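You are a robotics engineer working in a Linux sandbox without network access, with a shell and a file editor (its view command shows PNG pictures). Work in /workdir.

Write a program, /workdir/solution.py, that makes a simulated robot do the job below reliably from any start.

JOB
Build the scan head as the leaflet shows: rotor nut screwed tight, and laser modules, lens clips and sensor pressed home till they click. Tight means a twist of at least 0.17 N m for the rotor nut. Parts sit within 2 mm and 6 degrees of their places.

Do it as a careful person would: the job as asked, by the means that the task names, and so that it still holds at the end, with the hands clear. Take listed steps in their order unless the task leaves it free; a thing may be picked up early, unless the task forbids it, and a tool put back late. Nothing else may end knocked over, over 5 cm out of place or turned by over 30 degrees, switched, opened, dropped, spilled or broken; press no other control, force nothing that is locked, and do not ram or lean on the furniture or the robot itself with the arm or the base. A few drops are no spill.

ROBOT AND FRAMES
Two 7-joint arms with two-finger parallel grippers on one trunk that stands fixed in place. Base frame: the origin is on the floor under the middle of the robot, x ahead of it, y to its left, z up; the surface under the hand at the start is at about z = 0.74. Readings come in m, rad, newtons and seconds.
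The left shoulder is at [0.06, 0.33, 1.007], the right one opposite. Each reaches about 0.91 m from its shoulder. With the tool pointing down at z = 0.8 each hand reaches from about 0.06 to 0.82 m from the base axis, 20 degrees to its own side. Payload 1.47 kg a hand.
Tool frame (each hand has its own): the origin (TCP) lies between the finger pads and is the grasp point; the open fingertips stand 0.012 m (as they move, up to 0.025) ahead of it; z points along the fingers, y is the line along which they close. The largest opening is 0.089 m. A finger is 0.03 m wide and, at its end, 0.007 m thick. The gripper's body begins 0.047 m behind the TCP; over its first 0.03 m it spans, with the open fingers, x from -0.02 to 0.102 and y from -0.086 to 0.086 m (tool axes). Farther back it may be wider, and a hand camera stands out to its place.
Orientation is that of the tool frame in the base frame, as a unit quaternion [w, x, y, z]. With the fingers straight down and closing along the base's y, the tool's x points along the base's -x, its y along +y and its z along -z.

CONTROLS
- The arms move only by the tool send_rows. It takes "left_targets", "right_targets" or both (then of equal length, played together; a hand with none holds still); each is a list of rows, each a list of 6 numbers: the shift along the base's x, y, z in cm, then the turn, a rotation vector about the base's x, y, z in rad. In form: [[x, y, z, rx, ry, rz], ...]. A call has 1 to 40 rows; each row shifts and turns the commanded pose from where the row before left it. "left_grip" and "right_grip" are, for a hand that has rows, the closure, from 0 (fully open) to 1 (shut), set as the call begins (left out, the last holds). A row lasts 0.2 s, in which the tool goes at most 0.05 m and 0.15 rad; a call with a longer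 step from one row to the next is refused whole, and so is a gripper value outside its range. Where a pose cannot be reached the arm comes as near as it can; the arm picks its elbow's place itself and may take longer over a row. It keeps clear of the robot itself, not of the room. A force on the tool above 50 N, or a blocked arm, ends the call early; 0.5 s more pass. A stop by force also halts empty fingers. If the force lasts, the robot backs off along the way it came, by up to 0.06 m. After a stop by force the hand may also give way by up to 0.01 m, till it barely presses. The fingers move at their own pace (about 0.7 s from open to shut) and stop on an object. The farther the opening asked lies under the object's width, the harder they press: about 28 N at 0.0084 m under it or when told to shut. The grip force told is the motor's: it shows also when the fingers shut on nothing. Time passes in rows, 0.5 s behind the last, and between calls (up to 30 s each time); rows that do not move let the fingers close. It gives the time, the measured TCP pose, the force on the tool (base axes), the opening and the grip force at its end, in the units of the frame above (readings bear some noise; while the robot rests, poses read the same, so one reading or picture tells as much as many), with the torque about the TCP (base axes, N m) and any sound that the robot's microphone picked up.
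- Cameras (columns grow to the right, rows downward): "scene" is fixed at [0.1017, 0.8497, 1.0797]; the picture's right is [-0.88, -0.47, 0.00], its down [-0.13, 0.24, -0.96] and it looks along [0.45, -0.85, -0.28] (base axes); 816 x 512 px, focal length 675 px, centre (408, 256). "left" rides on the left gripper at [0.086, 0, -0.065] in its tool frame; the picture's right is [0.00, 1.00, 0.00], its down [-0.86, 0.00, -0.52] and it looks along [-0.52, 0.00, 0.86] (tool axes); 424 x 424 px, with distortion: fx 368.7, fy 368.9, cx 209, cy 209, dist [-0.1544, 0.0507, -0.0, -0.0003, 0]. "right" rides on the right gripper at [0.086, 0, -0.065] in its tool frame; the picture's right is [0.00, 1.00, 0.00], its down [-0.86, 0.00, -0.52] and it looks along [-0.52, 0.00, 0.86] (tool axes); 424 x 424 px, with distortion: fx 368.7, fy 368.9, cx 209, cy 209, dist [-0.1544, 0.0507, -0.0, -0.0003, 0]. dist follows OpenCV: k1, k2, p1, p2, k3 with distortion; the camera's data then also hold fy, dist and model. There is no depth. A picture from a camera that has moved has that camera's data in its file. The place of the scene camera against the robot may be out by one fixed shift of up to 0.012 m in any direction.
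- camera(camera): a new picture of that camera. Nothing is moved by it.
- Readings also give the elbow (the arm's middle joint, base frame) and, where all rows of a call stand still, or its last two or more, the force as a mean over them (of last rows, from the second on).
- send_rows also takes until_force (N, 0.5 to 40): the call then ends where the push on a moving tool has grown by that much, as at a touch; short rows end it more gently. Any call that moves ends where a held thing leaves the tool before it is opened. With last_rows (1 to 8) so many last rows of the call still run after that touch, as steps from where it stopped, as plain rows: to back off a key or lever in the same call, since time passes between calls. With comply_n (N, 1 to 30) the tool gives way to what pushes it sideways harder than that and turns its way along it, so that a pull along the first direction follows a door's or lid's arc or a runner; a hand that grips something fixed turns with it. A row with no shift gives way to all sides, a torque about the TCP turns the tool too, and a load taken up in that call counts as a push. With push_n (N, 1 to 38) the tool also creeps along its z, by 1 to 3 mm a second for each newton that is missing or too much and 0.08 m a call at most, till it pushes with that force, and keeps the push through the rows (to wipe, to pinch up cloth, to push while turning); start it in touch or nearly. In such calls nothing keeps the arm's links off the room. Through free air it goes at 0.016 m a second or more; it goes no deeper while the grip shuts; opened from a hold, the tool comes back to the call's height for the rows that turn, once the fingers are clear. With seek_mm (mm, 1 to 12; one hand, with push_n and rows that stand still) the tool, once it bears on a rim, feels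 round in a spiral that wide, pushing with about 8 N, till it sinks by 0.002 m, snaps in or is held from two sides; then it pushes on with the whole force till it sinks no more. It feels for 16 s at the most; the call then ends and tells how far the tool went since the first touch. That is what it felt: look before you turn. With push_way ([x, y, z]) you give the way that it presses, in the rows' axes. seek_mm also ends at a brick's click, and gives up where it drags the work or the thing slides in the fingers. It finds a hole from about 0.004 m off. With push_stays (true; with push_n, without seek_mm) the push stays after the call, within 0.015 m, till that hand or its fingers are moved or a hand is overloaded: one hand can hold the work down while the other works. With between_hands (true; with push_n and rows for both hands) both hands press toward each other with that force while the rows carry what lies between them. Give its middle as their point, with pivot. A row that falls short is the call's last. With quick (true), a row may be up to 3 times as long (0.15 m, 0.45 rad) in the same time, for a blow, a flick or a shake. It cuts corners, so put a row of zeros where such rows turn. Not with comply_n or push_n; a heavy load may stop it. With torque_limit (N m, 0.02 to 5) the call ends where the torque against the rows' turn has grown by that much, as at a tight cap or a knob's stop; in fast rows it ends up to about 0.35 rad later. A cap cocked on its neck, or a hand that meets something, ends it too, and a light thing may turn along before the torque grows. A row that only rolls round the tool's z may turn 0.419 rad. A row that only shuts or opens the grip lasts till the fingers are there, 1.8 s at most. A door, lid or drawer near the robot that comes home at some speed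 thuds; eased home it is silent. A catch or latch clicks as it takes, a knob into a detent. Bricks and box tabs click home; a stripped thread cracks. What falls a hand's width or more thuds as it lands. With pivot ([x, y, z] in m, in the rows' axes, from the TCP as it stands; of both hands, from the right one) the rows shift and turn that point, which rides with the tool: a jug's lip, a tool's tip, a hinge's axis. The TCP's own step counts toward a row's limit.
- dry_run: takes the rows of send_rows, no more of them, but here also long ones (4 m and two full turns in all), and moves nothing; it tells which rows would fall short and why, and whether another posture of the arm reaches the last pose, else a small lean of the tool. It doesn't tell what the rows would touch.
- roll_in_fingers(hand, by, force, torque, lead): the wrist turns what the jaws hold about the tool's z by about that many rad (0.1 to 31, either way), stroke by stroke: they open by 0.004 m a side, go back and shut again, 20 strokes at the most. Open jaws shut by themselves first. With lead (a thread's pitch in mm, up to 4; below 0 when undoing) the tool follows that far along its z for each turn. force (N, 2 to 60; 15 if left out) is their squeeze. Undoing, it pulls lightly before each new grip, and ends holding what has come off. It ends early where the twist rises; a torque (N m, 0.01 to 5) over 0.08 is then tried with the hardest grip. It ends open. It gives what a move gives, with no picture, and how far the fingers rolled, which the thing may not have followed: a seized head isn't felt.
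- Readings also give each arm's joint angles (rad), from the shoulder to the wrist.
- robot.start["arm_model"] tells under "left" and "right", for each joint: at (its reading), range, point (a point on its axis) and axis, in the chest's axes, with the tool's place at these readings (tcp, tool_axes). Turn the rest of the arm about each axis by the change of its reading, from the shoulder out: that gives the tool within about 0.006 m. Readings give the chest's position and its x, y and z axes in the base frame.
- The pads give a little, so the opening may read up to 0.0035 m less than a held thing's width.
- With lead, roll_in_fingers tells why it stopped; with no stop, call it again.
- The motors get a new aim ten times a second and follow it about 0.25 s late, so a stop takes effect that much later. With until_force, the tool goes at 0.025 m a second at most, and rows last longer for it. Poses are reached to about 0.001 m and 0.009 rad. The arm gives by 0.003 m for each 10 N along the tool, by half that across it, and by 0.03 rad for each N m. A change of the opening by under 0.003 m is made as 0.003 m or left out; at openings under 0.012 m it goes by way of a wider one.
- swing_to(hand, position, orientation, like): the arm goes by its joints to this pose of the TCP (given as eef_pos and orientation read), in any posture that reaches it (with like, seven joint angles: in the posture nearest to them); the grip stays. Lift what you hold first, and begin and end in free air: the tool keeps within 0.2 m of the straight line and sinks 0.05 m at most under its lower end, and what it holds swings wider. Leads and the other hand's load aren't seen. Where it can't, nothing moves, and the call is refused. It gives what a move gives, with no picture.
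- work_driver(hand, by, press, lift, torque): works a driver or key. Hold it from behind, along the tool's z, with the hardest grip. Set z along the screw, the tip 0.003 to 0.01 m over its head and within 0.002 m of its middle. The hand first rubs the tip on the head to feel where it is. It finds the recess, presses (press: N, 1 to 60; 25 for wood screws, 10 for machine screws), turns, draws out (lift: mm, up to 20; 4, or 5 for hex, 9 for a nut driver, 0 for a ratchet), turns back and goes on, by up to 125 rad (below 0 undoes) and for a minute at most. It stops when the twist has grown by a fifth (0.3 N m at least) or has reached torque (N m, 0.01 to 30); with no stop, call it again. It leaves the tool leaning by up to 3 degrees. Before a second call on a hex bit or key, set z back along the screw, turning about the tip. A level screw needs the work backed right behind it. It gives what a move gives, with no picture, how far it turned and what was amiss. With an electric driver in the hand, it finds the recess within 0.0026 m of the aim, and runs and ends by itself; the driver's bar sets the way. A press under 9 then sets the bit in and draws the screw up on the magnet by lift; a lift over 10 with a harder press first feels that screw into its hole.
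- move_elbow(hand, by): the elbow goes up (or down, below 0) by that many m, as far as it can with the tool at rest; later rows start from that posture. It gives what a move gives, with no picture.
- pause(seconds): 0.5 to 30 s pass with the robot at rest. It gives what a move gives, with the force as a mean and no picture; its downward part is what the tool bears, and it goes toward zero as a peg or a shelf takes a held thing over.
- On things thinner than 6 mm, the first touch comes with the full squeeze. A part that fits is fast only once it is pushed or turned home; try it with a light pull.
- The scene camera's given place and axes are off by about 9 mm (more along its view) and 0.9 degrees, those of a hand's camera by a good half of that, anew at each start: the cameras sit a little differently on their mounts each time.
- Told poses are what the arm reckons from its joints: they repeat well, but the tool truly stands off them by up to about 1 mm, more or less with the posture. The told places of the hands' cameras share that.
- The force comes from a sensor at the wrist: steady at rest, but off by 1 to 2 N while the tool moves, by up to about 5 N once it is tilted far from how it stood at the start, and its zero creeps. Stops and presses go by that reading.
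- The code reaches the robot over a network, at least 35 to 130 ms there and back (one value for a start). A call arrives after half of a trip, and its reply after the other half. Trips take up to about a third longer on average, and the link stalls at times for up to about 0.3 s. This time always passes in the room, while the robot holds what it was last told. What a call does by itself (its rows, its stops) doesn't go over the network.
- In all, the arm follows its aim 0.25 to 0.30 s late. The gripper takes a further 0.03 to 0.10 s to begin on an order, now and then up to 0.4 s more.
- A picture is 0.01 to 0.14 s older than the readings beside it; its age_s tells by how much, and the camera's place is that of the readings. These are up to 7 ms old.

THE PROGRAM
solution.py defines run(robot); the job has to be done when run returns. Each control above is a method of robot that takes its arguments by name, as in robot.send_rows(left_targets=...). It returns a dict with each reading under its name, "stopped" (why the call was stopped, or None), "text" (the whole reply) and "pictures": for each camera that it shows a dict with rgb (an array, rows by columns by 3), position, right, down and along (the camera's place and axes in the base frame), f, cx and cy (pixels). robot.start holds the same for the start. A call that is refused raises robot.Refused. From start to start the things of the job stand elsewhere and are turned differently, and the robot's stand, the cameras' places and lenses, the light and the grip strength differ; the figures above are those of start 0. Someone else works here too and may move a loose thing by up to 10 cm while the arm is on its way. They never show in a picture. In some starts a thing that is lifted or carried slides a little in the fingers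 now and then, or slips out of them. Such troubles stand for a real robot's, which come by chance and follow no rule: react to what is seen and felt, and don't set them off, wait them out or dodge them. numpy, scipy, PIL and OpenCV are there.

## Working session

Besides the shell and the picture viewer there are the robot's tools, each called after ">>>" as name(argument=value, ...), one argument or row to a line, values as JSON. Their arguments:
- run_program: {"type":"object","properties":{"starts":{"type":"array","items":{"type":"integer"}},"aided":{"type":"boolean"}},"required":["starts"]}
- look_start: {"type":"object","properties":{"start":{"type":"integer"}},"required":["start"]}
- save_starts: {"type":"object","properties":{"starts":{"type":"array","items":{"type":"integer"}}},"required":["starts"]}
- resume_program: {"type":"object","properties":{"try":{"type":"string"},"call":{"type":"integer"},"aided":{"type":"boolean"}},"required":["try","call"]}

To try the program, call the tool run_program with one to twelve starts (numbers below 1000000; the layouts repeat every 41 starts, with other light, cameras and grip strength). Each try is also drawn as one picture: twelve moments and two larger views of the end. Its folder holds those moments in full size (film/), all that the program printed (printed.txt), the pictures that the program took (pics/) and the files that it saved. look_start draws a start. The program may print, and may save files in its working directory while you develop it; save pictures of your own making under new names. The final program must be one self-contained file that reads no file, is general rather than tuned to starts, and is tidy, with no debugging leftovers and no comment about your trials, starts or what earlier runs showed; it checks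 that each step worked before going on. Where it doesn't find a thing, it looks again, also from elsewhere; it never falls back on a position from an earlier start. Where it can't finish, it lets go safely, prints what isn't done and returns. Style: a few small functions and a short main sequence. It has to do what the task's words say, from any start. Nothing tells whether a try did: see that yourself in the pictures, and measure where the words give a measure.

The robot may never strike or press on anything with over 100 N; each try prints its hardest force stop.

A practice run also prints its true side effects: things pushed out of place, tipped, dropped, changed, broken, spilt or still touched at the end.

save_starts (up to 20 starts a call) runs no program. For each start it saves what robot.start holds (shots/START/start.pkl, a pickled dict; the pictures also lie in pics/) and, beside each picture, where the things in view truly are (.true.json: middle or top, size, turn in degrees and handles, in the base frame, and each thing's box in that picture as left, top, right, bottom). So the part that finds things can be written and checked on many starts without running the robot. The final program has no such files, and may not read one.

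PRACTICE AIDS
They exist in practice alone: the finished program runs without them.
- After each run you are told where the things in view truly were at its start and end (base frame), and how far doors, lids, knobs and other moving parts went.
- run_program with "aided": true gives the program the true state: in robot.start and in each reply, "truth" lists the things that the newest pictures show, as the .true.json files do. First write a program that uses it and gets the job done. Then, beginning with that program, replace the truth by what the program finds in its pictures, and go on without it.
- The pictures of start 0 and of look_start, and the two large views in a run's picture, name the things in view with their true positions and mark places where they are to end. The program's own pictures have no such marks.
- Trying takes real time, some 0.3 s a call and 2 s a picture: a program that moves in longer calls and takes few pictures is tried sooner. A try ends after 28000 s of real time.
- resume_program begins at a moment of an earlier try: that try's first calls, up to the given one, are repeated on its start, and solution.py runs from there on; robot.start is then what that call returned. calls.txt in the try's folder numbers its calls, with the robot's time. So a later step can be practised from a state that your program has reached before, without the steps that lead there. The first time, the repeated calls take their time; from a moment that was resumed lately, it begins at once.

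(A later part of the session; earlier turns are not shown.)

View /workdir/pics/a.png

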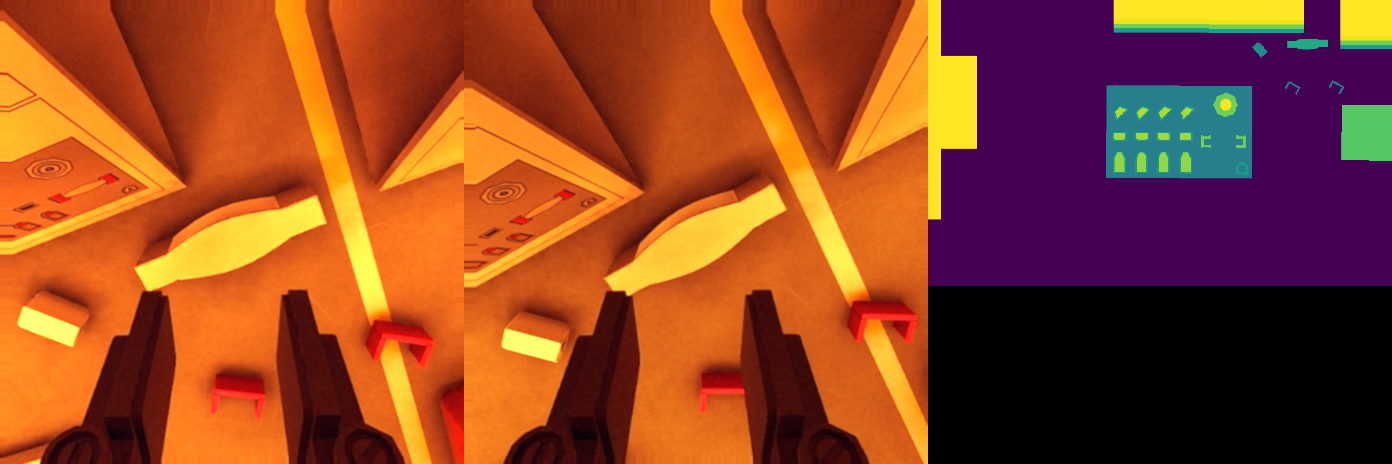

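```bash
cd /workdir/dev; wc -l src/*.py; cat src/a_base.py src/b_shapes.py src/c_sight.py
```

```text
   85 src/a_base.py
  240 src/b_shapes.py
  189 src/c_sight.py
  104 src/d_arm.py
  163 src/e_find.py
  115 src/f_world.py
  194 src/g_plan.py
  245 src/h_travel.py
  153 src/i_acts.py
  101 src/z_main.py
 1589 total
"""Builds the scan head: mirrors, collimators, lasers, rotor, long lens, clips and sensor.

Every part is found by fitting its shape to the hand cameras' pictures, stood upright if it
lies, lined up with its place by sight, and put in by feel. Poses are 4 x 4 matrices in the
base frame, in m; shapes are drawn in mm.
"""
from contextlib import suppress
from dataclasses import dataclass
from functools import cache
from itertools import combinations, product

import cv2
import numpy as np
from numpy.linalg import inv, norm
from scipy.optimize import least_squares
from scipy.spatial.distance import cdist
from scipy.spatial.transform import Rotation

MM = 0.001
X, Y, Z = np.eye(3)


class Trouble(Exception):
    """A step did not work out."""


class Lost(Exception):
    """The job can't be finished."""


class NoWay(Trouble):
    """The arm can't get there."""


# ---------------------------------------------------------------- geometry

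def rot(vector):
    return Rotation.from_rotvec(vector).as_matrix()


def rotvec(matrix):
    return Rotation.from_matrix(matrix).as_rotvec()


def pose(position=(0, 0, 0), rotation=np.eye(3)):
    T = np.eye(4)
    T[:3, :3], T[:3, 3] = rotation, position
    return T


def spin(degrees):
    return pose(rotation=rot(Z * np.radians(degrees)))


def raised(T, height):
    return pose(Z * height) @ T


def apply(T, points):
    return points @ T[:3, :3].T + T[:3, 3]


def unit(v):
    return v / np.maximum(norm(v, axis=-1, keepdims=True), 1e-12)


def nudged(T, twist):
    """T shifted and turned about its own origin, both in the outer frame's axes."""
    return pose(T[:3, 3] + twist[:3], rot(twist[3:]) @ T[:3, :3])


def offset(A, B):
    """The twist that nudges B into A."""
    return np.r_[A[:3, 3] - B[:3, 3], rotvec(A[:3, :3] @ B[:3, :3].T)]


def align(a, b):
    """The least turn that takes the direction a to b."""
    axis = np.cross(a, b)
    return rot((unit(axis) if norm(axis) > 1e-9 else X) * np.arctan2(norm(axis), a @ b))


DOWN = np.diag([-1.0, 1.0, -1.0])
MOUNT = pose([0.086, 0, -0.065], rot(-Y * 0.5446) @ rot(Z * np.pi / 2))


# ---------------------------------------------------------------- shapes

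BENCH, PLATE, WHITE, BLACK, RED, METAL, BRASS, SHINY, GREY = range(9)
TONES = np.array([  # colour under the room's amber light: of a side, and of a top
    [(205, 88, 30), (205, 88, 30)], [(190, 80, 35), (255, 190, 95)],
    [(215, 105, 52), (250, 190, 95)], [(50, 12, 14), (85, 25, 22)],
    [(200, 8, 12), (255, 35, 60)], [(220, 115, 45), (220, 115, 45)],
    [(200, 100, 35), (255, 180, 110)], [(140, 140, 255), (255, 255, 255)], [(60, 12, 12), (135, 38, 22)]], float)
UPRIGHT = (0, 2, 1)  # axes for an outline that is drawn in x and z
INK = 0.004          # mm that a flat mark stands out


def prism(outline, low, high, material, axes=(0, 1, 2)):
    """A convex piece: two rings of corners and a material."""
    rings = np.zeros((2, len(outline), 3))
    rings[..., axes[:2]] = outline
    rings[..., axes[2]] = [[low], [high]]
    return rings * MM, material


def mirrored(*right_half):
    """The outline that has these corners and their mirror images in x."""
    half = np.array(right_half, float)
    return np.vstack([half, half[::-1] * (-1, 1)])


def box(x0, x1, y0, y1, z0, z1, material=BLACK):
    return prism([(x0, y0), (x1, y0), (x1, y1), (x0, y1)], z0, z1, material)


def disc(radius, corners=20, at=(0, 0)):
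    angles = np.arange(corners) * 2 * np.pi / corners
    return np.c_[np.cos(angles), np.sin(angles)] * radius + at


def grown(outline, by):
    along = unit(np.roll(outline, -1, 0) - outline)
    out = np.c_[along[:, 1], -along[:, 0]]
    before = np.roll(out, 1, 0)
    return outline + by * (out + before) / (1 + (out * before).sum(1))[:, None]


def placed(pieces, T):
    return [(apply(T, rings), material) for rings, material in pieces]


def wall(inner, outer, height, material):
    return [prism([inner[i - 1], outer[i - 1], outer[i], inner[i]], 0, height, material) for i in range(len(inner))]


class Model:
    """Convex pieces, kept as planes (to cast rays) and as points along their edges."""

    def __init__(self, pieces, spacing=1.5 * MM):
        self.materials = np.array([material for _, material in pieces])
        self.middles = np.array([rings.mean((0, 1)) for rings, _ in pieces])
        self.radii = np.array([norm(r - r.mean((0, 1)), axis=2).max() for r, _ in pieces])
        self.hulls = [rings.reshape(-1, 3) for rings, _ in pieces]
        self.corners = np.vstack(self.hulls)
        self.planes, starts, ends = [], [], []
        for middle, ((a, b), _) in zip(self.middles, pieces):
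            cap = np.cross(a[1] - a[0], a[2] - a[0])
            normals = unit(np.vstack([np.cross(np.roll(a, -1, 0) - a, b - a), cap, cap]))
            on = np.vstack([a, a[0], b[0]])
            normals *= np.sign(((on - middle) * normals).sum(1))[:, None]
            self.planes.append(np.c_[normals, (normals * on).sum(1)])
            starts += [a, b, a]
            ends += [np.roll(a, -1, 0), np.roll(b, -1, 0), b]
        starts, runs = np.vstack(starts), np.vstack(ends) - np.vstack(starts)
        counts = (norm(runs, axis=1) / spacing + 0.6).astype(int)
        edge = np.repeat(np.arange(len(runs)), counts)
        share = (np.arange(len(edge)) - (np.cumsum(counts) - counts)[edge] + 0.5) / counts[edge]
        self.points = starts[edge] + runs[edge] * share[:, None]
        self.tangents = unit(runs[edge])


MIRROR_FOOT = mirrored((14, -6), (8, 6))
COLLIMATOR_FOOT = mirrored((12, -6), (12, 6))
LASER_FOOT = mirrored((10, -20), (10, 10.5), (5, 20))
SENSOR_FOOT = mirrored((9, -9), (9, 3), (3, 9))
LENS_BULGE = [(side * x, side * (6.9 + 5 * (1 - (x / 27.8) ** 2)))
              for side in (-1, 1) for x in np.linspace(-27.8, 27.8, 9)]
COLUMNS, SPINDLE = (-135, -85, -35, 15), (105, 62)
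BENCH_Z, PLATE_THICKNESS = 0.74, 14 * MM


def seat(x, y, z=0, degrees=0):
    return pose(np.array([x, y, z]) * MM) @ spin(degrees)


@dataclass(eq=False)
class Kind:
    """A sort of part. Its frame stands in the middle of its foot, z up."""
    name: str
    solids: list       # what the fingers meet
    marks: list        # what only shows
    seats: list        # its places on the plate
    folds: int         # how many turns about z look the same
    rests: list        # the directions that are up when it is laid out
    falls: list        # others that can be up after a fall
    grips: list        # lines to shut the fingers along, those good for fitting first
    fitting: int       # how many of the grips are good for fitting
    bare: float        # mm of its foot that the fingers leave free while fitting
    entry: float       # mm above its place at which it meets the rim or the shaft
    clicks: bool = False

    def __post_init__(self):
        pieces, body, material = self.solids + self.marks, Model(self.solids, MM), self.solids[0][1]
        self.model, self.coarse = Model(pieces), Model(pieces, 3 * MM)
        self.colour = {SHINY: WHITE, GREY: BLACK}.get(material, material)
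        self.body, self.outline = body.corners, np.vstack([body.corners, body.points])
        self.middle = (self.body.min(0) + self.body.max(0)) / 2
        self.radius = norm(self.body - self.middle, axis=1).max()

    def resting(self, up, x, y, degrees):
        """Its pose on the bench, with its middle over x, y."""
        R = rot(Z * np.radians(degrees)) @ align(up, Z)
        return pose([x, y, BENCH_Z - (self.body @ up).min()] - R @ self.middle * (1, 1, 0), R)

    def lies(self, x, y, fallen):
        """Its poses on the bench over x, y, a small turn apart; with those after a fall, if asked."""
        return [self.resting(up, x, y, degrees) for up in self.rests + self.falls * fallen
                for degrees in np.arange(0, 360 / self.folds if up[2] else 360, np.degrees(0.0045 / self.radius))]

    def settled(self, T):
        """The pose in which it rests on the bare bench, if there is one close to this; else None."""
        up, middle = max(self.rests + self.falls, key=lambda up: up @ T[2, :3]), apply(T, self.middle)
        turn = rotvec(align(T[:3, :3] @ up, Z) @ T[:3, :3] @ align(up, Z).T)
        flat = self.resting(up, *middle[:2], np.degrees(turn[2]))
        return flat if up @ T[2, :3] > 0.994 and norm(apply(flat, self.middle) - middle) < 3 * MM else None

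    def holds_point(self, T, point):
        """Whether in this pose a point lies within its box."""
        return (abs(apply(inv(T), point) - self.middle) < np.ptp(self.body, axis=0) / 2 + 2 * MM).all()

    def alike(self, A, B, within):
        """Whether two poses of it look the same."""
        return cdist(apply(A, self.model.corners), apply(B, self.model.corners)).min(1).max() < within


FACETS = [rot(Z * np.pi / 8 * k) @ X for k in (1, 3, 5, 7)]
AROUND = [rot(Z * np.pi / 6 * k) @ X for k in range(6)]
MIRROR = Kind(
    "beam mirror", solids=[prism(MIRROR_FOOT, 0, 34, WHITE)],
    marks=[box(-10.9, 10.9, -5, -2.8, 34, 34.5), box(-10.7, 10.7, -6.4, -6, 10.7, 31.1),
           box(-9.2, 9.2, -6.4 - INK, -6, 12.2, 29.6, METAL),
           *[prism(disc(2.3, 8, (x, 24.5)), 6, 6.6, BLACK, UPRIGHT) for x in (-4, 4)]],
    seats=[seat(x, 45, 0, 45) for x in COLUMNS], folds=1,
    rests=[Z], falls=[-Z, Y, -Y, X, -X, unit(2 * X - Y), unit(-2 * X - Y)],
    grips=[Y, X, Z], fitting=1, bare=17, entry=7)
COLLIMATOR = Kind(
    "collimator lens",
    solids=[prism(mirrored((12, 0), (12, 31.2), (11.2, 32)), -6, 6, BLACK, UPRIGHT),
            *[prism(disc(8.9, 16, (0, 22)), s * 6, s * 6.9, METAL, UPRIGHT) for s in (-1, 1)]], marks=[],
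    seats=[seat(x, -10) for x in COLUMNS], folds=2, rests=[Z], falls=[-Z, Y, X],
    grips=[X, Y, Z], fitting=1, bare=16, entry=7)
LASER = Kind(
    "laser module", solids=[prism(LASER_FOOT, 0, 30, RED), prism(disc(4, 16, (0, 20)), 20, 22.8, RED, UPRIGHT)],
    marks=[box(-7.9, 7.9, -15.1, 6.8, 29, 30 + INK, WHITE),
           prism([(-7.2, -7), (7.2, -7), (0, 5.8)], 29, 30 + 2 * INK, BLACK),
           prism(disc(4, 16, (0, 20)), 22.8, 22.8 + INK, BRASS, UPRIGHT),
           prism(disc(2, 8, (0, 20)), 22, 22.8 + 2 * INK, BLACK, UPRIGHT)],
    seats=[seat(x, -70) for x in COLUMNS], folds=1, rests=[Z, X, -X], falls=[-Z, Y],
    grips=[X, Z], fitting=1, bare=14, entry=7, clicks=True)
POLYGON = Kind(
    "polygon mirror", solids=[prism(disc(27, 8), 0, 12, SHINY)],
    marks=[prism(disc(18.9, 32), -INK, 12 + INK, WHITE), prism(disc(4.5, 16), -2 * INK, 12 + 2 * INK, BLACK)],
    seats=[seat(*SPINDLE, 13.5)], folds=8, rests=[Z], falls=FACETS[:1],
    grips=FACETS + [Z], fitting=4, bare=2, entry=32)
RING = Kind(
    "clamp ring", solids=wall(disc(4.4, 24), disc(13.1, 24), 7.7, GREY), marks=[],
    seats=[seat(*SPINDLE, 25.5)], folds=12, rests=[Z], falls=[X],
    grips=AROUND + [Z], fitting=6, bare=1.5, entry=20)
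NUT = Kind(
    "rotor nut", solids=[prism(disc(11.7, 24), 0, 16, WHITE)], marks=[prism(disc(4.5, 16), -INK, 16 + INK, BLACK)],
    seats=[seat(*SPINDLE, 33.5)], folds=12, rests=[Z], falls=[X],
    grips=AROUND + [Z], fitting=6, bare=3, entry=12)
LENS = Kind(
    "long scan lens", solids=[box(-45, 45, -6.9, 6.9, 0, 26, WHITE), prism(LENS_BULGE, 0, 26, WHITE)], marks=[],
    seats=[seat(100, -22)], folds=2, rests=[Z], falls=[Y, X],
    grips=[Y, Z], fitting=1, bare=9, entry=25.6)
CLIP = Kind(
    "lens clip", solids=[box(-6.9, 6.9, -14.9, 14.9, 14.3, 17.8, RED),
                         *[box(-6.9, 6.9, s * 11.7, s * 14.9, 0, 14.3, RED) for s in (-1, 1)]], marks=[],
    seats=[seat(x, -22, 12.1) for x in (60, 140)], folds=2, rests=[Z, X], falls=[-Z, Y],
    grips=[Y, X], fitting=1, bare=11.7, entry=13.5, clicks=True)
SENSOR = Kind(
    "sensor", solids=[prism(SENSOR_FOOT, 0, 30, WHITE)],
    marks=[box(-1.9, 1.9, 9, 9.3, 12.8, 26), prism([(-4.9, -5), (4.9, -5), (0, 5.7)], 29, 30 + INK, BLACK)],
    seats=[seat(143, -82)], folds=1, rests=[Z, X, -X], falls=[-Z, Y, -Y, unit(X - Y), unit(-X - Y)],
    grips=[X, Y, Z], fitting=2, bare=14, entry=7, clicks=True)
KINDS = [MIRROR, COLLIMATOR, LASER, POLYGON, RING, NUT, LENS, CLIP, SENSOR]  # the leaflet's order
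UNFASTENED = (MIRROR, COLLIMATOR)                                            # these only stand in their sockets


def fittings():
    """What stands on the bare plate: the spindle, the sockets and the brackets of the long lens."""
    pieces = [prism(disc(19.9, 32, SPINDLE), 0, 13.4, BLACK), prism(disc(4, 12, SPINDLE), 13.4, 45.5, METAL)]
    for kind, foot in ((MIRROR, MIRROR_FOOT), (COLLIMATOR, COLLIMATOR_FOOT),
                       (LASER, LASER_FOOT), (SENSOR, SENSOR_FOOT)):
        for place in kind.seats:
            pieces += placed(wall(grown(foot, 0.43), grown(foot, 3.8), 7, BLACK), place)
    bracket = [box(45.45, 50.3, -11.4, 11.4, 0, 25.6)]
    for s in (-1, 1):
        bracket += [box(29.7, 50.3, s * 7.3, s * 11.4, 0, 25.6),
                    *[box(x, x + 2.7, s * 11.4, s * 14.2, 0, 22.8) for x in (29.7, 47.6)]]
    return pieces + placed(bracket, LENS.seats[0]) + placed(bracket, LENS.seats[0] @ spin(180))


BASE_PLATE = Model([box(-164.2, 164.2, -104.2, 104.2, -14, 0, PLATE), *fittings()], 2 * MM)


def leaning_card(x0, x1, y):
    """The room that a leaflet on its stand takes, in slices, from its lower edge back."""
    return [box(x0, x1, y + d, y + d + 10, -14, min(1.75 * d + 8, 255)) for d in range(0, 170, 10)]


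LEAFLET = Model(leaning_card(-215, 215, -2), 1)
FURNITURE = Model([  # what stands fixed round the plate: a tray, a rig, another leaflet, the next table's work
    box(368, 492, -62, 62, -14, 22), box(512, 800, -100, 100, -14, 250), *leaning_card(365, 800, 190),
    box(-540, -460, -40, 170, -14, 50), box(-800, -540, -200, 400, -14, 200)], 1)


def fingertip(width):
    """How far ahead of the TCP the fingers end at this opening."""
    return np.sqrt(0.055 ** 2 - (width - 0.018) ** 2 / 4) - 0.030


def hand_pieces(width, gap=0):
    """Boxes round the fingers, as they open from this width by a gap a side, and round the rest of the hand."""
    shut, w, tip = width / MM / 2, (width / 2 + gap) / MM, fingertip(width) / MM
    fingers = [box(-16, 16, side * shut, side * (w + thickness), tip - back, tip - front)
               for side in (-1, 1) for thickness, front, back in ((7.5, 0, 6), (11, 5, 13), (14, 12, 45))]
    return fingers, [
        box(-18, 18, -w - 24, w + 24, -60, tip - 40), box(-22, 22, -w - 42, w + 42, -100, tip - 54),  # knuckles
        box(-38, 38, -54, 54, -150, -77), box(-57, -38, -20, 20, -130, -77),                          # body
        box(62, 103, -22, 22, -88, -47), box(30, 80, -12, 12, -135, -62),                             # camera
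        box(-50, 50, -50, 50, -290, -150)]                                                            # wrist


# ---------------------------------------------------------------- sight

GAMMA = 2.2


def cast(eye, rays, scene):
    """The depth and the colour that each ray meets in a list of (model, pose)."""
    depth, colour = np.full(len(rays), np.inf), np.tile(TONES[BENCH, 0], (len(rays), 1))
    axis = unit(rays.sum(0))
    fan = norm(rays - axis, axis=1).max(initial=0)
    for model, T in scene:
        origin = (eye - T[:3, 3]) @ T[:3, :3]
        to = model.middles - origin
        far = norm(to, axis=1)
        aside = norm(to - far[:, None] * (axis @ T[:3, :3]), axis=1)
        for piece in np.flatnonzero(aside < 1.2 * model.radii + fan * far):
            ray = np.flatnonzero((rays @ (T[:3, :3] @ to[piece])) ** 2 > far[piece] ** 2 - model.radii[piece] ** 2)
            if len(ray):
                planes, (side, top) = model.planes[piece], TONES[model.materials[piece]]
                normals = planes[:, :3] @ T[:3, :3].T
                slope = normals @ rays[ray].T + 1e-12
                t = (planes[:, 3] - planes[:, :3] @ origin)[:, None] / slope
                entering = np.where(slope < 0, t, -np.inf)
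                first, last = entering.max(0), np.where(slope > 0, t, np.inf).min(0)
                hit = (first > 0) & (first < np.minimum(last, depth[ray]))
                up = np.maximum(normals[entering[:, hit].argmax(0), 2:], 0)
                depth[ray[hit]], colour[ray[hit]] = first[hit], side + up * (top - side)
    return depth, colour


def sample(image, pixels, smooth=cv2.INTER_LINEAR):
    return cv2.remap(image, np.asarray(pixels, np.float32), None, smooth, borderMode=cv2.BORDER_REPLICATE)


def bench_colour(rgb):
    """The commonest of these colours that isn't as pale as the plate or the leaflet."""
    greens = np.linspace(45, 125, 41)
    votes = np.exp(-np.square((rgb[:, 1, None] - greens) / 8)).sum(0)
    return np.median(rgb[abs(rgb[:, 1] - greens[votes.argmax()]) < 15], axis=0)


class View:
    """A hand camera's picture, free of distortion, with the camera's pose T."""
    SIZE, CENTRE = 464, 231.5

    def __init__(self, picture, width, correction, side):
        self.side, self.f = side, picture["f"]
        lens = np.array([[self.f, 0, picture["cx"]], [0, picture["fy"], picture["cy"]], [0, 0, 1]])
        ideal = np.array([[self.f, 0, self.CENTRE], [0, self.f, self.CENTRE], [0, 0, 1]])
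        source = cv2.initUndistortRectifyMap(lens, np.array(picture["dist"], float), None, ideal,
                                             (self.SIZE, self.SIZE), cv2.CV_32FC2)[0]
        light = sample((picture["rgb"].astype(np.float32) / 255) ** GAMMA, source, cv2.INTER_CUBIC)
        axes = np.array([picture["right"], picture["down"], picture["along"]]).T
        self.told = pose(picture["position"], rot(rotvec(axes)))
        self.tool, self.T = self.told @ inv(MOUNT), self.told @ correction
        self.fingers = (Model(hand_pieces(width)[0], 1), self.tool)
        self.valid = ((source > 2) & (source < len(picture["rgb"]) - 3)).all(2).astype(np.uint8)
        self.open = self.clear_of([])
        rgb = 255 * cv2.GaussianBlur(np.maximum(light, 0), (0, 0), 0.6) ** (1 / GAMMA)
        bench = bench_colour(rgb[self.open > 0][::13])
        gain = np.float32((215, 95, 27) / bench).clip(0.85, 1.5)  # evens out the light and the colour cast
        self.rgb, self.bench, self.blurred = rgb * gain, bench * gain, {}
        self.light = (self.rgb / 255) ** GAMMA

    def clear_of(self, scene):
        """1 for the pixels that show neither the fingers nor anything of the scene, 0 for the others."""
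        mask = self.valid.copy()
        for model, T in [self.fingers, *scene]:
            for corners in model.hulls:
                cv2.fillConvexPoly(mask, cv2.convexHull(self.project(apply(T, corners)).astype(np.int32)), 0)
        return mask

    @property
    def eye(self):
        return self.T[:3, 3]

    def project(self, points):
        seen = (points - self.eye) @ self.T[:3, :3]
        return seen[..., :2] / np.maximum(seen[..., 2:], 0.01) * self.f + self.CENTRE

    def sweep(self, points, shifts):
        """The pixel on which each of the points falls with each of the shifts."""
        points, shifts = (np.float32(v @ self.T[:3, :3]).T.copy() for v in (points - self.eye, shifts))
        seen = points[:, :, None] + shifts[:, None]
        return cv2.merge(list(seen[:2] * (np.float32(self.f) / np.maximum(seen[2], 0.01)) + self.CENTRE))

    def shows(self, points, mask):
        """For each point, whether it falls on a set pixel of the mask."""
        u, v = np.moveaxis(np.clip(self.project(points) + 0.5, 0, self.SIZE - 1).astype(int), -1, 0)
        return mask[v, u] > 0

    def slopes(self, distance):
        """The slopes of the colours along the rows and columns, blurred by about a mm at that distance."""
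        blur = max(round(self.f * MM / distance), 1)
        if blur not in self.blurred:
            soft = cv2.GaussianBlur(self.rgb, (0, 0), blur)
            self.blurred[blur] = np.dstack(np.gradient(soft, axis=(1, 0))) * np.float32(np.hypot(blur, 1.2) / 18)
        return self.blurred[blur]

    def edges(self, model, T, others):
        """The model's edge points that should show: each with its way across the edge, the change
        of colour there, and whether it is shiny, so that the change may go either way."""
        points = apply(T, model.points)
        across = np.cross(unit(points - self.eye), model.tangents @ T[:3, :3].T)
        keep = self.shows(points, self.valid) & (norm(across, axis=1) > 0.3) & (points[:, 2] > BENCH_Z + 2 * MM)
        points, across = points[keep], unit(across[keep])
        rays = unit(points - self.eye) + across * np.array([-1.6, -0.03, 0.03, 1.6])[:, None, None] / self.f
        depth, colour = cast(self.eye, unit(rays).reshape(-1, 3), [(model, T), self.fingers, *others])
        steps = np.diff(colour.reshape(4, -1, 3), axis=0)
        before, step, after = norm(steps, axis=2)
        keep = abs(depth.reshape(4, -1)[1:3].min(0) - norm(points - self.eye, axis=1)) < 0.5 * MM
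        keep &= (step > 45) & (np.maximum(before, after) < 0.45 * step)
        shiny = (colour[:, 2] > 254).reshape(4, -1).any(0)[keep, None]
        hue = unit(np.where(shiny, (2, 2, 1), steps[1, keep]))
        return apply(inv(T), points[keep]), across[keep] @ T[:3, :3], hue, shiny

    def match(self, T, edges, reach):
        """For each edge point: how its place goes with a nudge to T, how far off it is seen, how clearly."""
        points, across, hue = apply(T, edges[0]), edges[1] @ T[:3, :3].T, edges[2][..., None]
        if not len(points):
            return np.zeros((0, 6)), np.zeros(0), np.zeros(0)
        plane = across @ self.T[:3, :2]
        normal, steps = unit(plane)[:, None], np.arange(-reach - 1, reach + 1.01, 0.5)
        line = self.project(points)[:, None] + normal * steps[:, None]
        along = normal[..., ::-1] * (1, -1)
        profile = sum(sample(self.light, line + k * along, cv2.INTER_CUBIC) for k in (-1, 0, 1)) / 3
        profile /= np.sqrt(profile.mean(1, keepdims=True) + 0.01)
        rise = ((profile[:, 2:] - profile[:, :-2]) @ hue)[..., 0]
        rise = np.where(edges[3], abs(rise), rise)
        left, middle, right, steps = rise[:, :-2], rise[:, 1:-1], rise[:, 2:], steps[2:-2]
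        peaks = middle * ((middle >= left) & (middle > right))
        best = np.arange(len(points)), (peaks * np.exp(-0.5 * (steps / reach) ** 2)).argmax(1)
        bend = np.minimum(left[best] + right[best] - 2 * middle[best], -1e-9)
        distance = steps[best[1]] + 0.5 * np.clip((left[best] - right[best]) / bend / 2, -1, 1)
        slope = across * (self.f / ((points - self.eye) @ self.T[:3, 2]) / norm(plane, axis=1))[:, None]
        return np.c_[slope, np.cross(points - T[:3, 3], slope)], distance, np.clip((peaks[best] - 0.015) / 0.045, 0, 1)


@dataclass
class Fit:
    T: np.ndarray
    doubt: np.ndarray  # the covariance of a nudge to T
    expected: int      # how many edge points should show
    share: float       # the share of them that does

    @property
    def evidence(self):
        return np.sqrt(self.expected) * (self.share - 0.4)


def fit(model, T, views, others, spread, reaches=(5, 3, 2), axes=np.eye(3)):
    """Lays a model's edges on those in the pictures; T may be off by spread, along and about the axes."""
    frame, start = np.kron(np.eye(2), axes), T
    prior = frame @ np.diag(1 / np.square(spread)) @ frame.T
    for count, reach in enumerate(reaches):
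        if count % 3 == 0:
            edges = [view.edges(model, T, others) for view in views]
        matches = [view.match(T, its_edges, reach) for view, its_edges in zip(views, edges)]
        slopes, distances, clarity = map(np.concatenate, zip(*matches))
        step = np.zeros(6)
        for tolerance in np.geomspace(reach / 2, reach / 6, 5):
            weighted = slopes.T * clarity / (1 + ((distances - slopes @ step) / tolerance) ** 2)
            doubt = inv(weighted @ slopes + prior)
            step = doubt @ (weighted @ distances + prior @ offset(start, T))
        T = nudged(T, step)
    found = clarity @ (abs(distances - slopes @ step) < 1)
    return Fit(T, doubt, len(clarity), found / max(len(clarity), 1))


def spread(level, height, tilt, turn):
    """Six doubts from mm across and along z, and degrees of tilt and of turn."""
    return np.r_[np.array([level, level, height]) * MM, np.radians([tilt, tilt, turn])]


def calibrated(sightings, plate):
    """The camera's true seat on the hand and the plate's pose, from (view, fit of the plate) pairs."""
    arm_noise = np.diag(np.square(spread(0.4, 0.4, 0.08, 0.08)))
    plate = pose([*plate[:2, 3], BENCH_Z + PLATE_THICKNESS], align(plate[:3, 2], Z) @ plate[:3, :3])

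    def misfit(x):
        correction, moved = nudged(np.eye(4), x[:6]), nudged(plate, x[6:])
        return np.concatenate([x / np.r_[spread(6, 6, 0.6, 0.6), spread(30, 1, 0.05, 5)]] + [
            np.linalg.solve(np.linalg.cholesky(found.doubt + arm_noise),
                            offset(view.told @ correction @ inv(view.T) @ found.T, moved))
            for view, found in sightings])

    x = least_squares(misfit, np.zeros(12), x_scale=MM).x
    return nudged(np.eye(4), x[:6]), nudged(plate, x[6:])
```

```bash
cd /workdir/dev; cat src/d_arm.py src/e_find.py
```

```text
# ---------------------------------------------------------------- arms

OPEN = 0.0888
LEEWAY = (0.14, 0.14, 0.14, 0.06, 0.14, 0.14, 0.14)  # rad that each joint keeps off its limits


class Arm:
    """One arm: its readings, its kinematics and its plain moves."""

    def __init__(self, robot, side):
        self.robot, self.side, self.reply = robot, side, robot.start
        model = robot.start["arm_model"][side]
        chest = pose(robot.start["chest position"], np.array(robot.start["chest axes"]).T)
        self.zero, self.limits = np.array(model["at"]), np.array(model["range"])
        self.pivots, self.axes = apply(chest, np.array(model["point"])), np.array(model["axis"]) @ chest[:3, :3].T
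        self.end = chest @ pose(model["tcp"], np.array(model["tool_axes"]).T)
        self.shoulder, self.aim, self.correction = self.pivots[0], self.tool, np.eye(4)
        self.other, self.load, self.parked, self.heard = None, None, False, ""
        self.barred = []  # postures that have just failed

    def reading(self, name):
        return np.array(self.reply[f"{self.side}_{name}"])

    @property
    def tool(self):
        turn = Rotation.from_quat(np.roll(self.reading("orientation"), -1))
        return pose(self.reading("eef_pos"), turn.as_matrix())

    @property
    def width(self):
        return float(self.reading("width"))

    def chain(self, joints):
        """For rows of joint angles: the tool's poses, and the joints' places and axes."""
        turns = rot((self.axes * (joints - self.zero)[..., None]).reshape(-1, 3)).reshape(-1, 7, 3, 3)
        T, pivots, axes = np.tile(np.eye(4), (len(joints), 1, 1)), [], []
        for i, (pivot, axis) in enumerate(zip(self.pivots, self.axes)):
            pivots.append(T[:, :3, :3] @ pivot + T[:, :3, 3])
            axes.append(T[:, :3, :3] @ axis)
            T[:, :3, :3] = T[:, :3, :3] @ turns[:, i]
            T[:, :3, 3] = pivots[-1] - T[:, :3, :3] @ pivot
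        return T @ self.end, np.stack(pivots, 1), np.stack(axes, 1)

    def postures(self, goals):
        """An elbow-up posture for each tool pose, the wrist's place in it, and whether it is a good one."""
        out = goals[:, :3, 3] - 0.2 * goals[:, :3, 2] - self.shoulder
        joints = np.tile([0, 0.3, 0, 1.6, 0, 1.2, 0], (len(goals), 1))
        joints[:, 0] = np.arctan2(out[:, 1], out[:, 0]) * self.axes[0, 2]
        roll = self.chain(joints)[0].transpose(0, 2, 1)[:, :3, :3] @ goals[:, :3, :3]
        joints[:, 6] = -np.arctan2(roll[:, 1, 0] - roll[:, 0, 1], roll[:, 0, 0] + roll[:, 1, 1])
        for _ in range(10):
            tools, pivots, axes = self.chain(joints)
            turn = rotvec(goals[:, :3, :3] @ tools[:, :3, :3].transpose(0, 2, 1))
            error = np.c_[goals[:, :3, 3] - tools[:, :3, 3], 0.2 * turn]
            effect = np.concatenate([np.cross(axes, tools[:, None, :3, 3] - pivots), 0.2 * axes], 2)
            effect[:, 2] = 0  # the upper arm doesn't roll
            damped = effect.transpose(0, 2, 1) @ effect + 1e-4 * np.eye(6)
            step = (effect @ np.linalg.solve(damped, error[..., None]))[..., 0]
            joints += step / np.maximum(1, abs(step).max(1, keepdims=True) / 0.7)
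        joints[:, 6] = (joints[:, 6] + np.pi) % (2 * np.pi) - np.pi
        wrist = pivots[:, 5]
        good = (norm(error, axis=1) < MM) & (norm(wrist - self.shoulder, axis=1) < 0.64) & (wrist[:, 0] > 0.14)
        good &= (np.minimum(joints - self.limits[:, 0], self.limits[:, 1] - joints) > LEEWAY).all(1)
        for barred in self.barred:
            good &= abs(joints - barred).max(1) > 0.2
        return joints, wrist, good & (joints[:, 5] > 0.25) & (joints[:, 0] < 1.4)

    def call(self, control, **arguments):
        """Uses a control of the robot. Returns why it was stopped, if it was."""
        try:
            self.reply = getattr(self.robot, control)(**arguments)
        except self.robot.Refused as refusal:
            raise NoWay(refusal)
        self.heard += self.reply.get("heard", "")
        return self.reply["stopped"]

    def move(self, *path, **options):
        """Goes straight from pose to pose."""
        rows, scale = [], np.repeat([100, 1], 3)
        for T in path:
            way = offset(T, self.aim)
            for left in range(int(max(norm(way[:3]) / 0.04, norm(way[3:]) / 0.1)) + 1, 0, -1):
                row = offset(T, self.aim) * scale / left
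                rows.append(np.r_[row[:3].round(2), row[3:].round(3)])
                self.aim = nudged(self.aim, rows[-1] / scale)
        stopped = self.call("send_rows", **{f"{self.side}_targets": np.array(rows).tolist()}, **options)
        if stopped or "push_n" in options:
            self.aim = self.tool
        return stopped

    def grip(self, width):
        self.move(self.aim, **{f"{self.side}_grip": float(np.clip(1 - width / OPEN, 0, 1))})

    def swing(self, goal, joints):
        stopped = self.call("swing_to", hand=self.side, position=goal[:3, 3].tolist(), like=joints.tolist(),
                            orientation=np.roll(Rotation.from_matrix(goal[:3, :3]).as_quat(), 1).tolist())
        self.aim = self.tool if stopped else goal
        return stopped

    def look(self):
        picture = self.robot.camera(camera=self.side)["pictures"][self.side]
        return View(picture, self.width, self.correction, self.side)


# ---------------------------------------------------------------- telling parts apart

CELL = 3 * MM
GRID = np.stack(  # spots all over the bench
    np.meshgrid(np.arange(0.1, 1.1, CELL), np.arange(-0.85, 0.75, CELL), BENCH_Z, indexing="ij"), -1)[:, :, 0]


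def contrast(rgb, bench):
    return np.log((rgb + 25) / (bench + 25))


def morph(image, how, across, along):
    return cv2.morphologyEx(image, how, np.ones((int(along / CELL) | 1, int(across / CELL) | 1), np.uint8))


def find_plate(views):
    """The plate's rough pose, by matching its picture from above."""
    def pattern(green, shown):
        logs = np.log(green + 20) * shown
        around = cv2.GaussianBlur(logs, (0, 0), 5) / (cv2.GaussianBlur(shown, (0, 0), 5) + 1e-3)
        return np.float32(logs - shown * around)

    span, top = np.arange(-70, 71) * CELL, GRID + Z * PLATE_THICKNESS
    seen = sum(pattern(sample(v.rgb, v.project(top))[..., 1], 1.0 * v.shows(top, v.open)) for v in views)
    rays = unit(np.stack(np.meshgrid(span, span, -5, indexing="ij"), -1).reshape(-1, 3))
    green = cast(5 * Z, rays, [(BASE_PLATE, np.eye(4))])[1][:, 1].reshape(len(span), -1)
    drawn, tries = pattern(cv2.GaussianBlur(green, (0, 0), 0.7), np.ones_like(green)), []
    for degrees in np.arange(-120.0, -59, 2):
        turned = cv2.warpAffine(drawn, cv2.getRotationMatrix2D((70, 70), degrees, 1), drawn.shape)
        scores = cv2.filter2D(seen, -1, turned, borderType=cv2.BORDER_CONSTANT)
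        tries.append((scores.max(), pose(top.reshape(-1, 3)[scores.argmax()]) @ spin(degrees)))
    return max(tries, key=lambda t: t[0])[1]


def find_leaflet(views, plate):
    """The pose of the leaflet's stand behind the plate: where a pale sheet is paler than its surround."""
    slope = np.array([0, 0.5, 0.866])
    inside, outside = (np.array(
        [X * x + slope * gap for gap in gaps for x in np.linspace(-0.2, 0.2, 15)]
        + [X * s * (0.21 - gap) + slope * up for gap in gaps for s in (-1, 1) for up in np.linspace(0.02, 0.2, 8)])
        for gaps in ((0.006, 0.012), (-0.004, -0.010)))
    poses = np.array([plate @ seat(x, y, 0, degrees) for x in range(-132, 133, 6)
                      for y in range(220, 300, 4) for degrees in range(-16, 17, 2)])
    scores = 0
    for view in views:
        pale = np.clip(contrast(view.rgb, view.bench)[..., 1] / 0.4, 0, 1).astype(np.float32)
        a, b = ((poses[:, :3, :3] @ (points - Z * 0.011).T + poses[:, :3, 3:]).transpose(0, 2, 1)
                for points in (inside, outside))
        shown = view.shows(a, view.open) & view.shows(b, view.open)
        scores += ((sample(pale, view.project(a)) - sample(pale, view.project(b))) * shown).sum(1)
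    return poses[scores.argmax()]


def blots(view, scene):
    """Spots on the bench that show whole and that the scene doesn't explain, with their colours; the largest first."""
    shown, inside = (view.shows(GRID, cv2.erode(mask, np.ones((size, size), np.uint8)))
                     for mask, size in ((view.clear_of(scene), 7), (view.open, 13)))
    red, green, blue = np.moveaxis(contrast(sample(view.rgb, view.project(GRID)), view.bench), -1, 0) * shown
    bare = cv2.blur(1.0 * shown * (abs(green) < 0.35), (31, 31)) / (cv2.blur(1.0 * shown, (31, 31)) + 0.05)
    found, gloss = [], np.maximum(blue - np.maximum(green, 0), 0) / 2
    for material, image, least in ((WHITE, green, 0.25), (RED, red - green + gloss, 0.45), (BLACK, -red, 0.38)):
        lines = np.maximum(morph(image, cv2.MORPH_OPEN, 0, 0.13), morph(image, cv2.MORPH_OPEN, 0.13, 0))  # tape, seams
        mask = morph(np.uint8((image - lines.clip(0) > least) & (bare > 0.4)), cv2.MORPH_CLOSE, 0.008, 0.008)
        _, labels, stats, _ = cv2.connectedComponentsWithStats(mask)
        fatness = cv2.GaussianBlur(np.float32(mask), (0, 0), 3)
        for label in set(np.flatnonzero((stats[:, 4] > 7) & (stats[:, 4] < 600))) - set(labels[~inside]):
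            own = fatness * (labels == label)
            fattest, middle = GRID[own > 0.7 * own.max()].mean(0), GRID[labels == label].mean(0)
            for spot in [fattest, middle][:1 + (norm(middle - fattest) > 0.01)]:
                ray = view.eye - spot
                found.append((stats[label, 4], spot + ray / ray[2] * 0.014, material))
    return [blot[1:] for blot in sorted(found, key=lambda blot: -blot[0])]


RESTING = spread(4, 0.6, 0.4, 12)
SURE = 1.7  # evidence from which a guess is believed


def square(reach, step):
    span = step * np.arange(-round(reach / step), round(reach / step) + 1)
    return np.stack(np.meshgrid(span, span, 0), -1)[:, :, 0]


def sliding(view, model, T, shifts, heed=None):
    """How well a picture bears out a model's edges, for each shift of its pose; heed weights the pixels."""
    points, across, hue, shiny = view.edges(model, T, [])
    if len(points) < 5:
        return np.zeros(shifts.shape[:-1], np.float32)
    pixels = view.sweep(apply(T, points), shifts.reshape(-1, 3))
    ways = np.float32(unit(across @ T[:3, :3].T @ view.T[:3, :2])[:, :, None] * hue[:, None]).reshape(-1, 6)
    rises = np.einsum("psw,pw->ps", sample(view.slopes(norm(T[:3, 3] - view.eye)), pixels, cv2.INTER_NEAREST), ways)
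    scores = np.clip(np.where(shiny, abs(rises), rises), -0.5, 1) - 0.4
    if heed is not None:
        scores = (scores + 0.1) * sample(heed, pixels, cv2.INTER_NEAREST)
    return scores.sum(0).reshape(shifts.shape[:-1])


@dataclass
class Guess:
    kind: Kind
    T: np.ndarray
    evidence: float


def best_shift(kind, T, shifts, scores):
    return Guess(kind, pose(shifts.reshape(-1, 3)[scores.argmax()]) @ T, scores.max())


def distinct(guesses, within, most):
    """The best guesses that differ from each other."""
    kept = []
    for guess in sorted(guesses, key=lambda guess: -guess.evidence):
        if len(kept) < most and not any(g.kind is guess.kind and g.kind.alike(g.T, guess.T, within) for g in kept):
            kept.append(guess)
    return kept


def weighed(guess, view, others):
    """A guess at a resting part, fitted to one more picture, with what that adds to the evidence."""
    reach = round(3.6 * MM * view.f / norm(view.eye - guess.T[:3, 3]))
    found = fit(guess.kind.model, guess.T, [view], others, RESTING, (reach, reach / 2 + 1, 2, 2))
    return Guess(guess.kind, found.T, guess.evidence + found.evidence)


def guesses(view, spot, kinds, others, fallen):
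    """What may rest on the bench at a spot, the likeliest first."""
    shifts = square(0.016, 1.8 * MM)
    rough = [best_shift(kind, T, shifts, sliding(view, kind.coarse, T, shifts))
             for kind in kinds for T in kind.lies(*spot[:2], fallen)]
    least = max(0.4 * max(guess.evidence for guess in rough), 1)
    rough = distinct([guess for guess in rough if guess.evidence > least], 6 * MM, 10)
    priors = [Guess(g.kind, g.T, -0.6 * (max(g.kind.rests @ g.T[2, :3]) < 0.9)) for g in rough]
    return distinct([weighed(guess, view, others) for guess in priors], 4 * MM, 4)


def unexplained(view, scene, furniture):
    """1 for the pixels clear of the furniture and of all edges of the scene, 0 for the others."""
    free = np.float32(view.clear_of(furniture))
    for model, T in scene:
        u, v = np.clip(view.project(apply(T, model.points)) + 0.5, 0, view.SIZE - 1).astype(int).T
        free[v, u] = 0
    return cv2.erode(free, np.ones((5, 5), np.uint8))


def fallen_poses(views, kind, spot, reach, scene, furniture):
    """Fits of a part that lies anyhow and on anything near a spot, from pictures of several sides; the best first."""
    step = max(reach / 36, 1.5 * MM)
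    level = square(reach, step)
    shifts = level + np.arange(-0.022, 0.039, 0.004)[:, None, None, None] * Z
    prepared, rough = [], []
    for view in views:  # a shift up or down shows as a level one does
        rays = spot + shifts - view.eye
        same = (view.eye - spot + rays * (spot - view.eye)[2] / rays[..., 2:] - level[0, 0]) / step
        prepared.append((view, unexplained(view, scene, furniture), same[..., :2].reshape(len(shifts), -1, 2)))
    for T in kind.lies(*spot[:2], True):
        T = pose(spot - apply(T, kind.middle)) @ T
        scores = sum(sample(sliding(view, kind.coarse, T, level, heed), same) for view, heed, same in prepared)
        rough.append(best_shift(kind, T, shifts, scores))
    fits = [fit(kind.model, guess.T, views, scene, spread(5, 5, 12, 12), (8, 6, 4, 3, 2, 2, 2))
            for guess in distinct(rough, 6 * MM, 16)]
    return sorted(fits, key=lambda found: -found.evidence)
```

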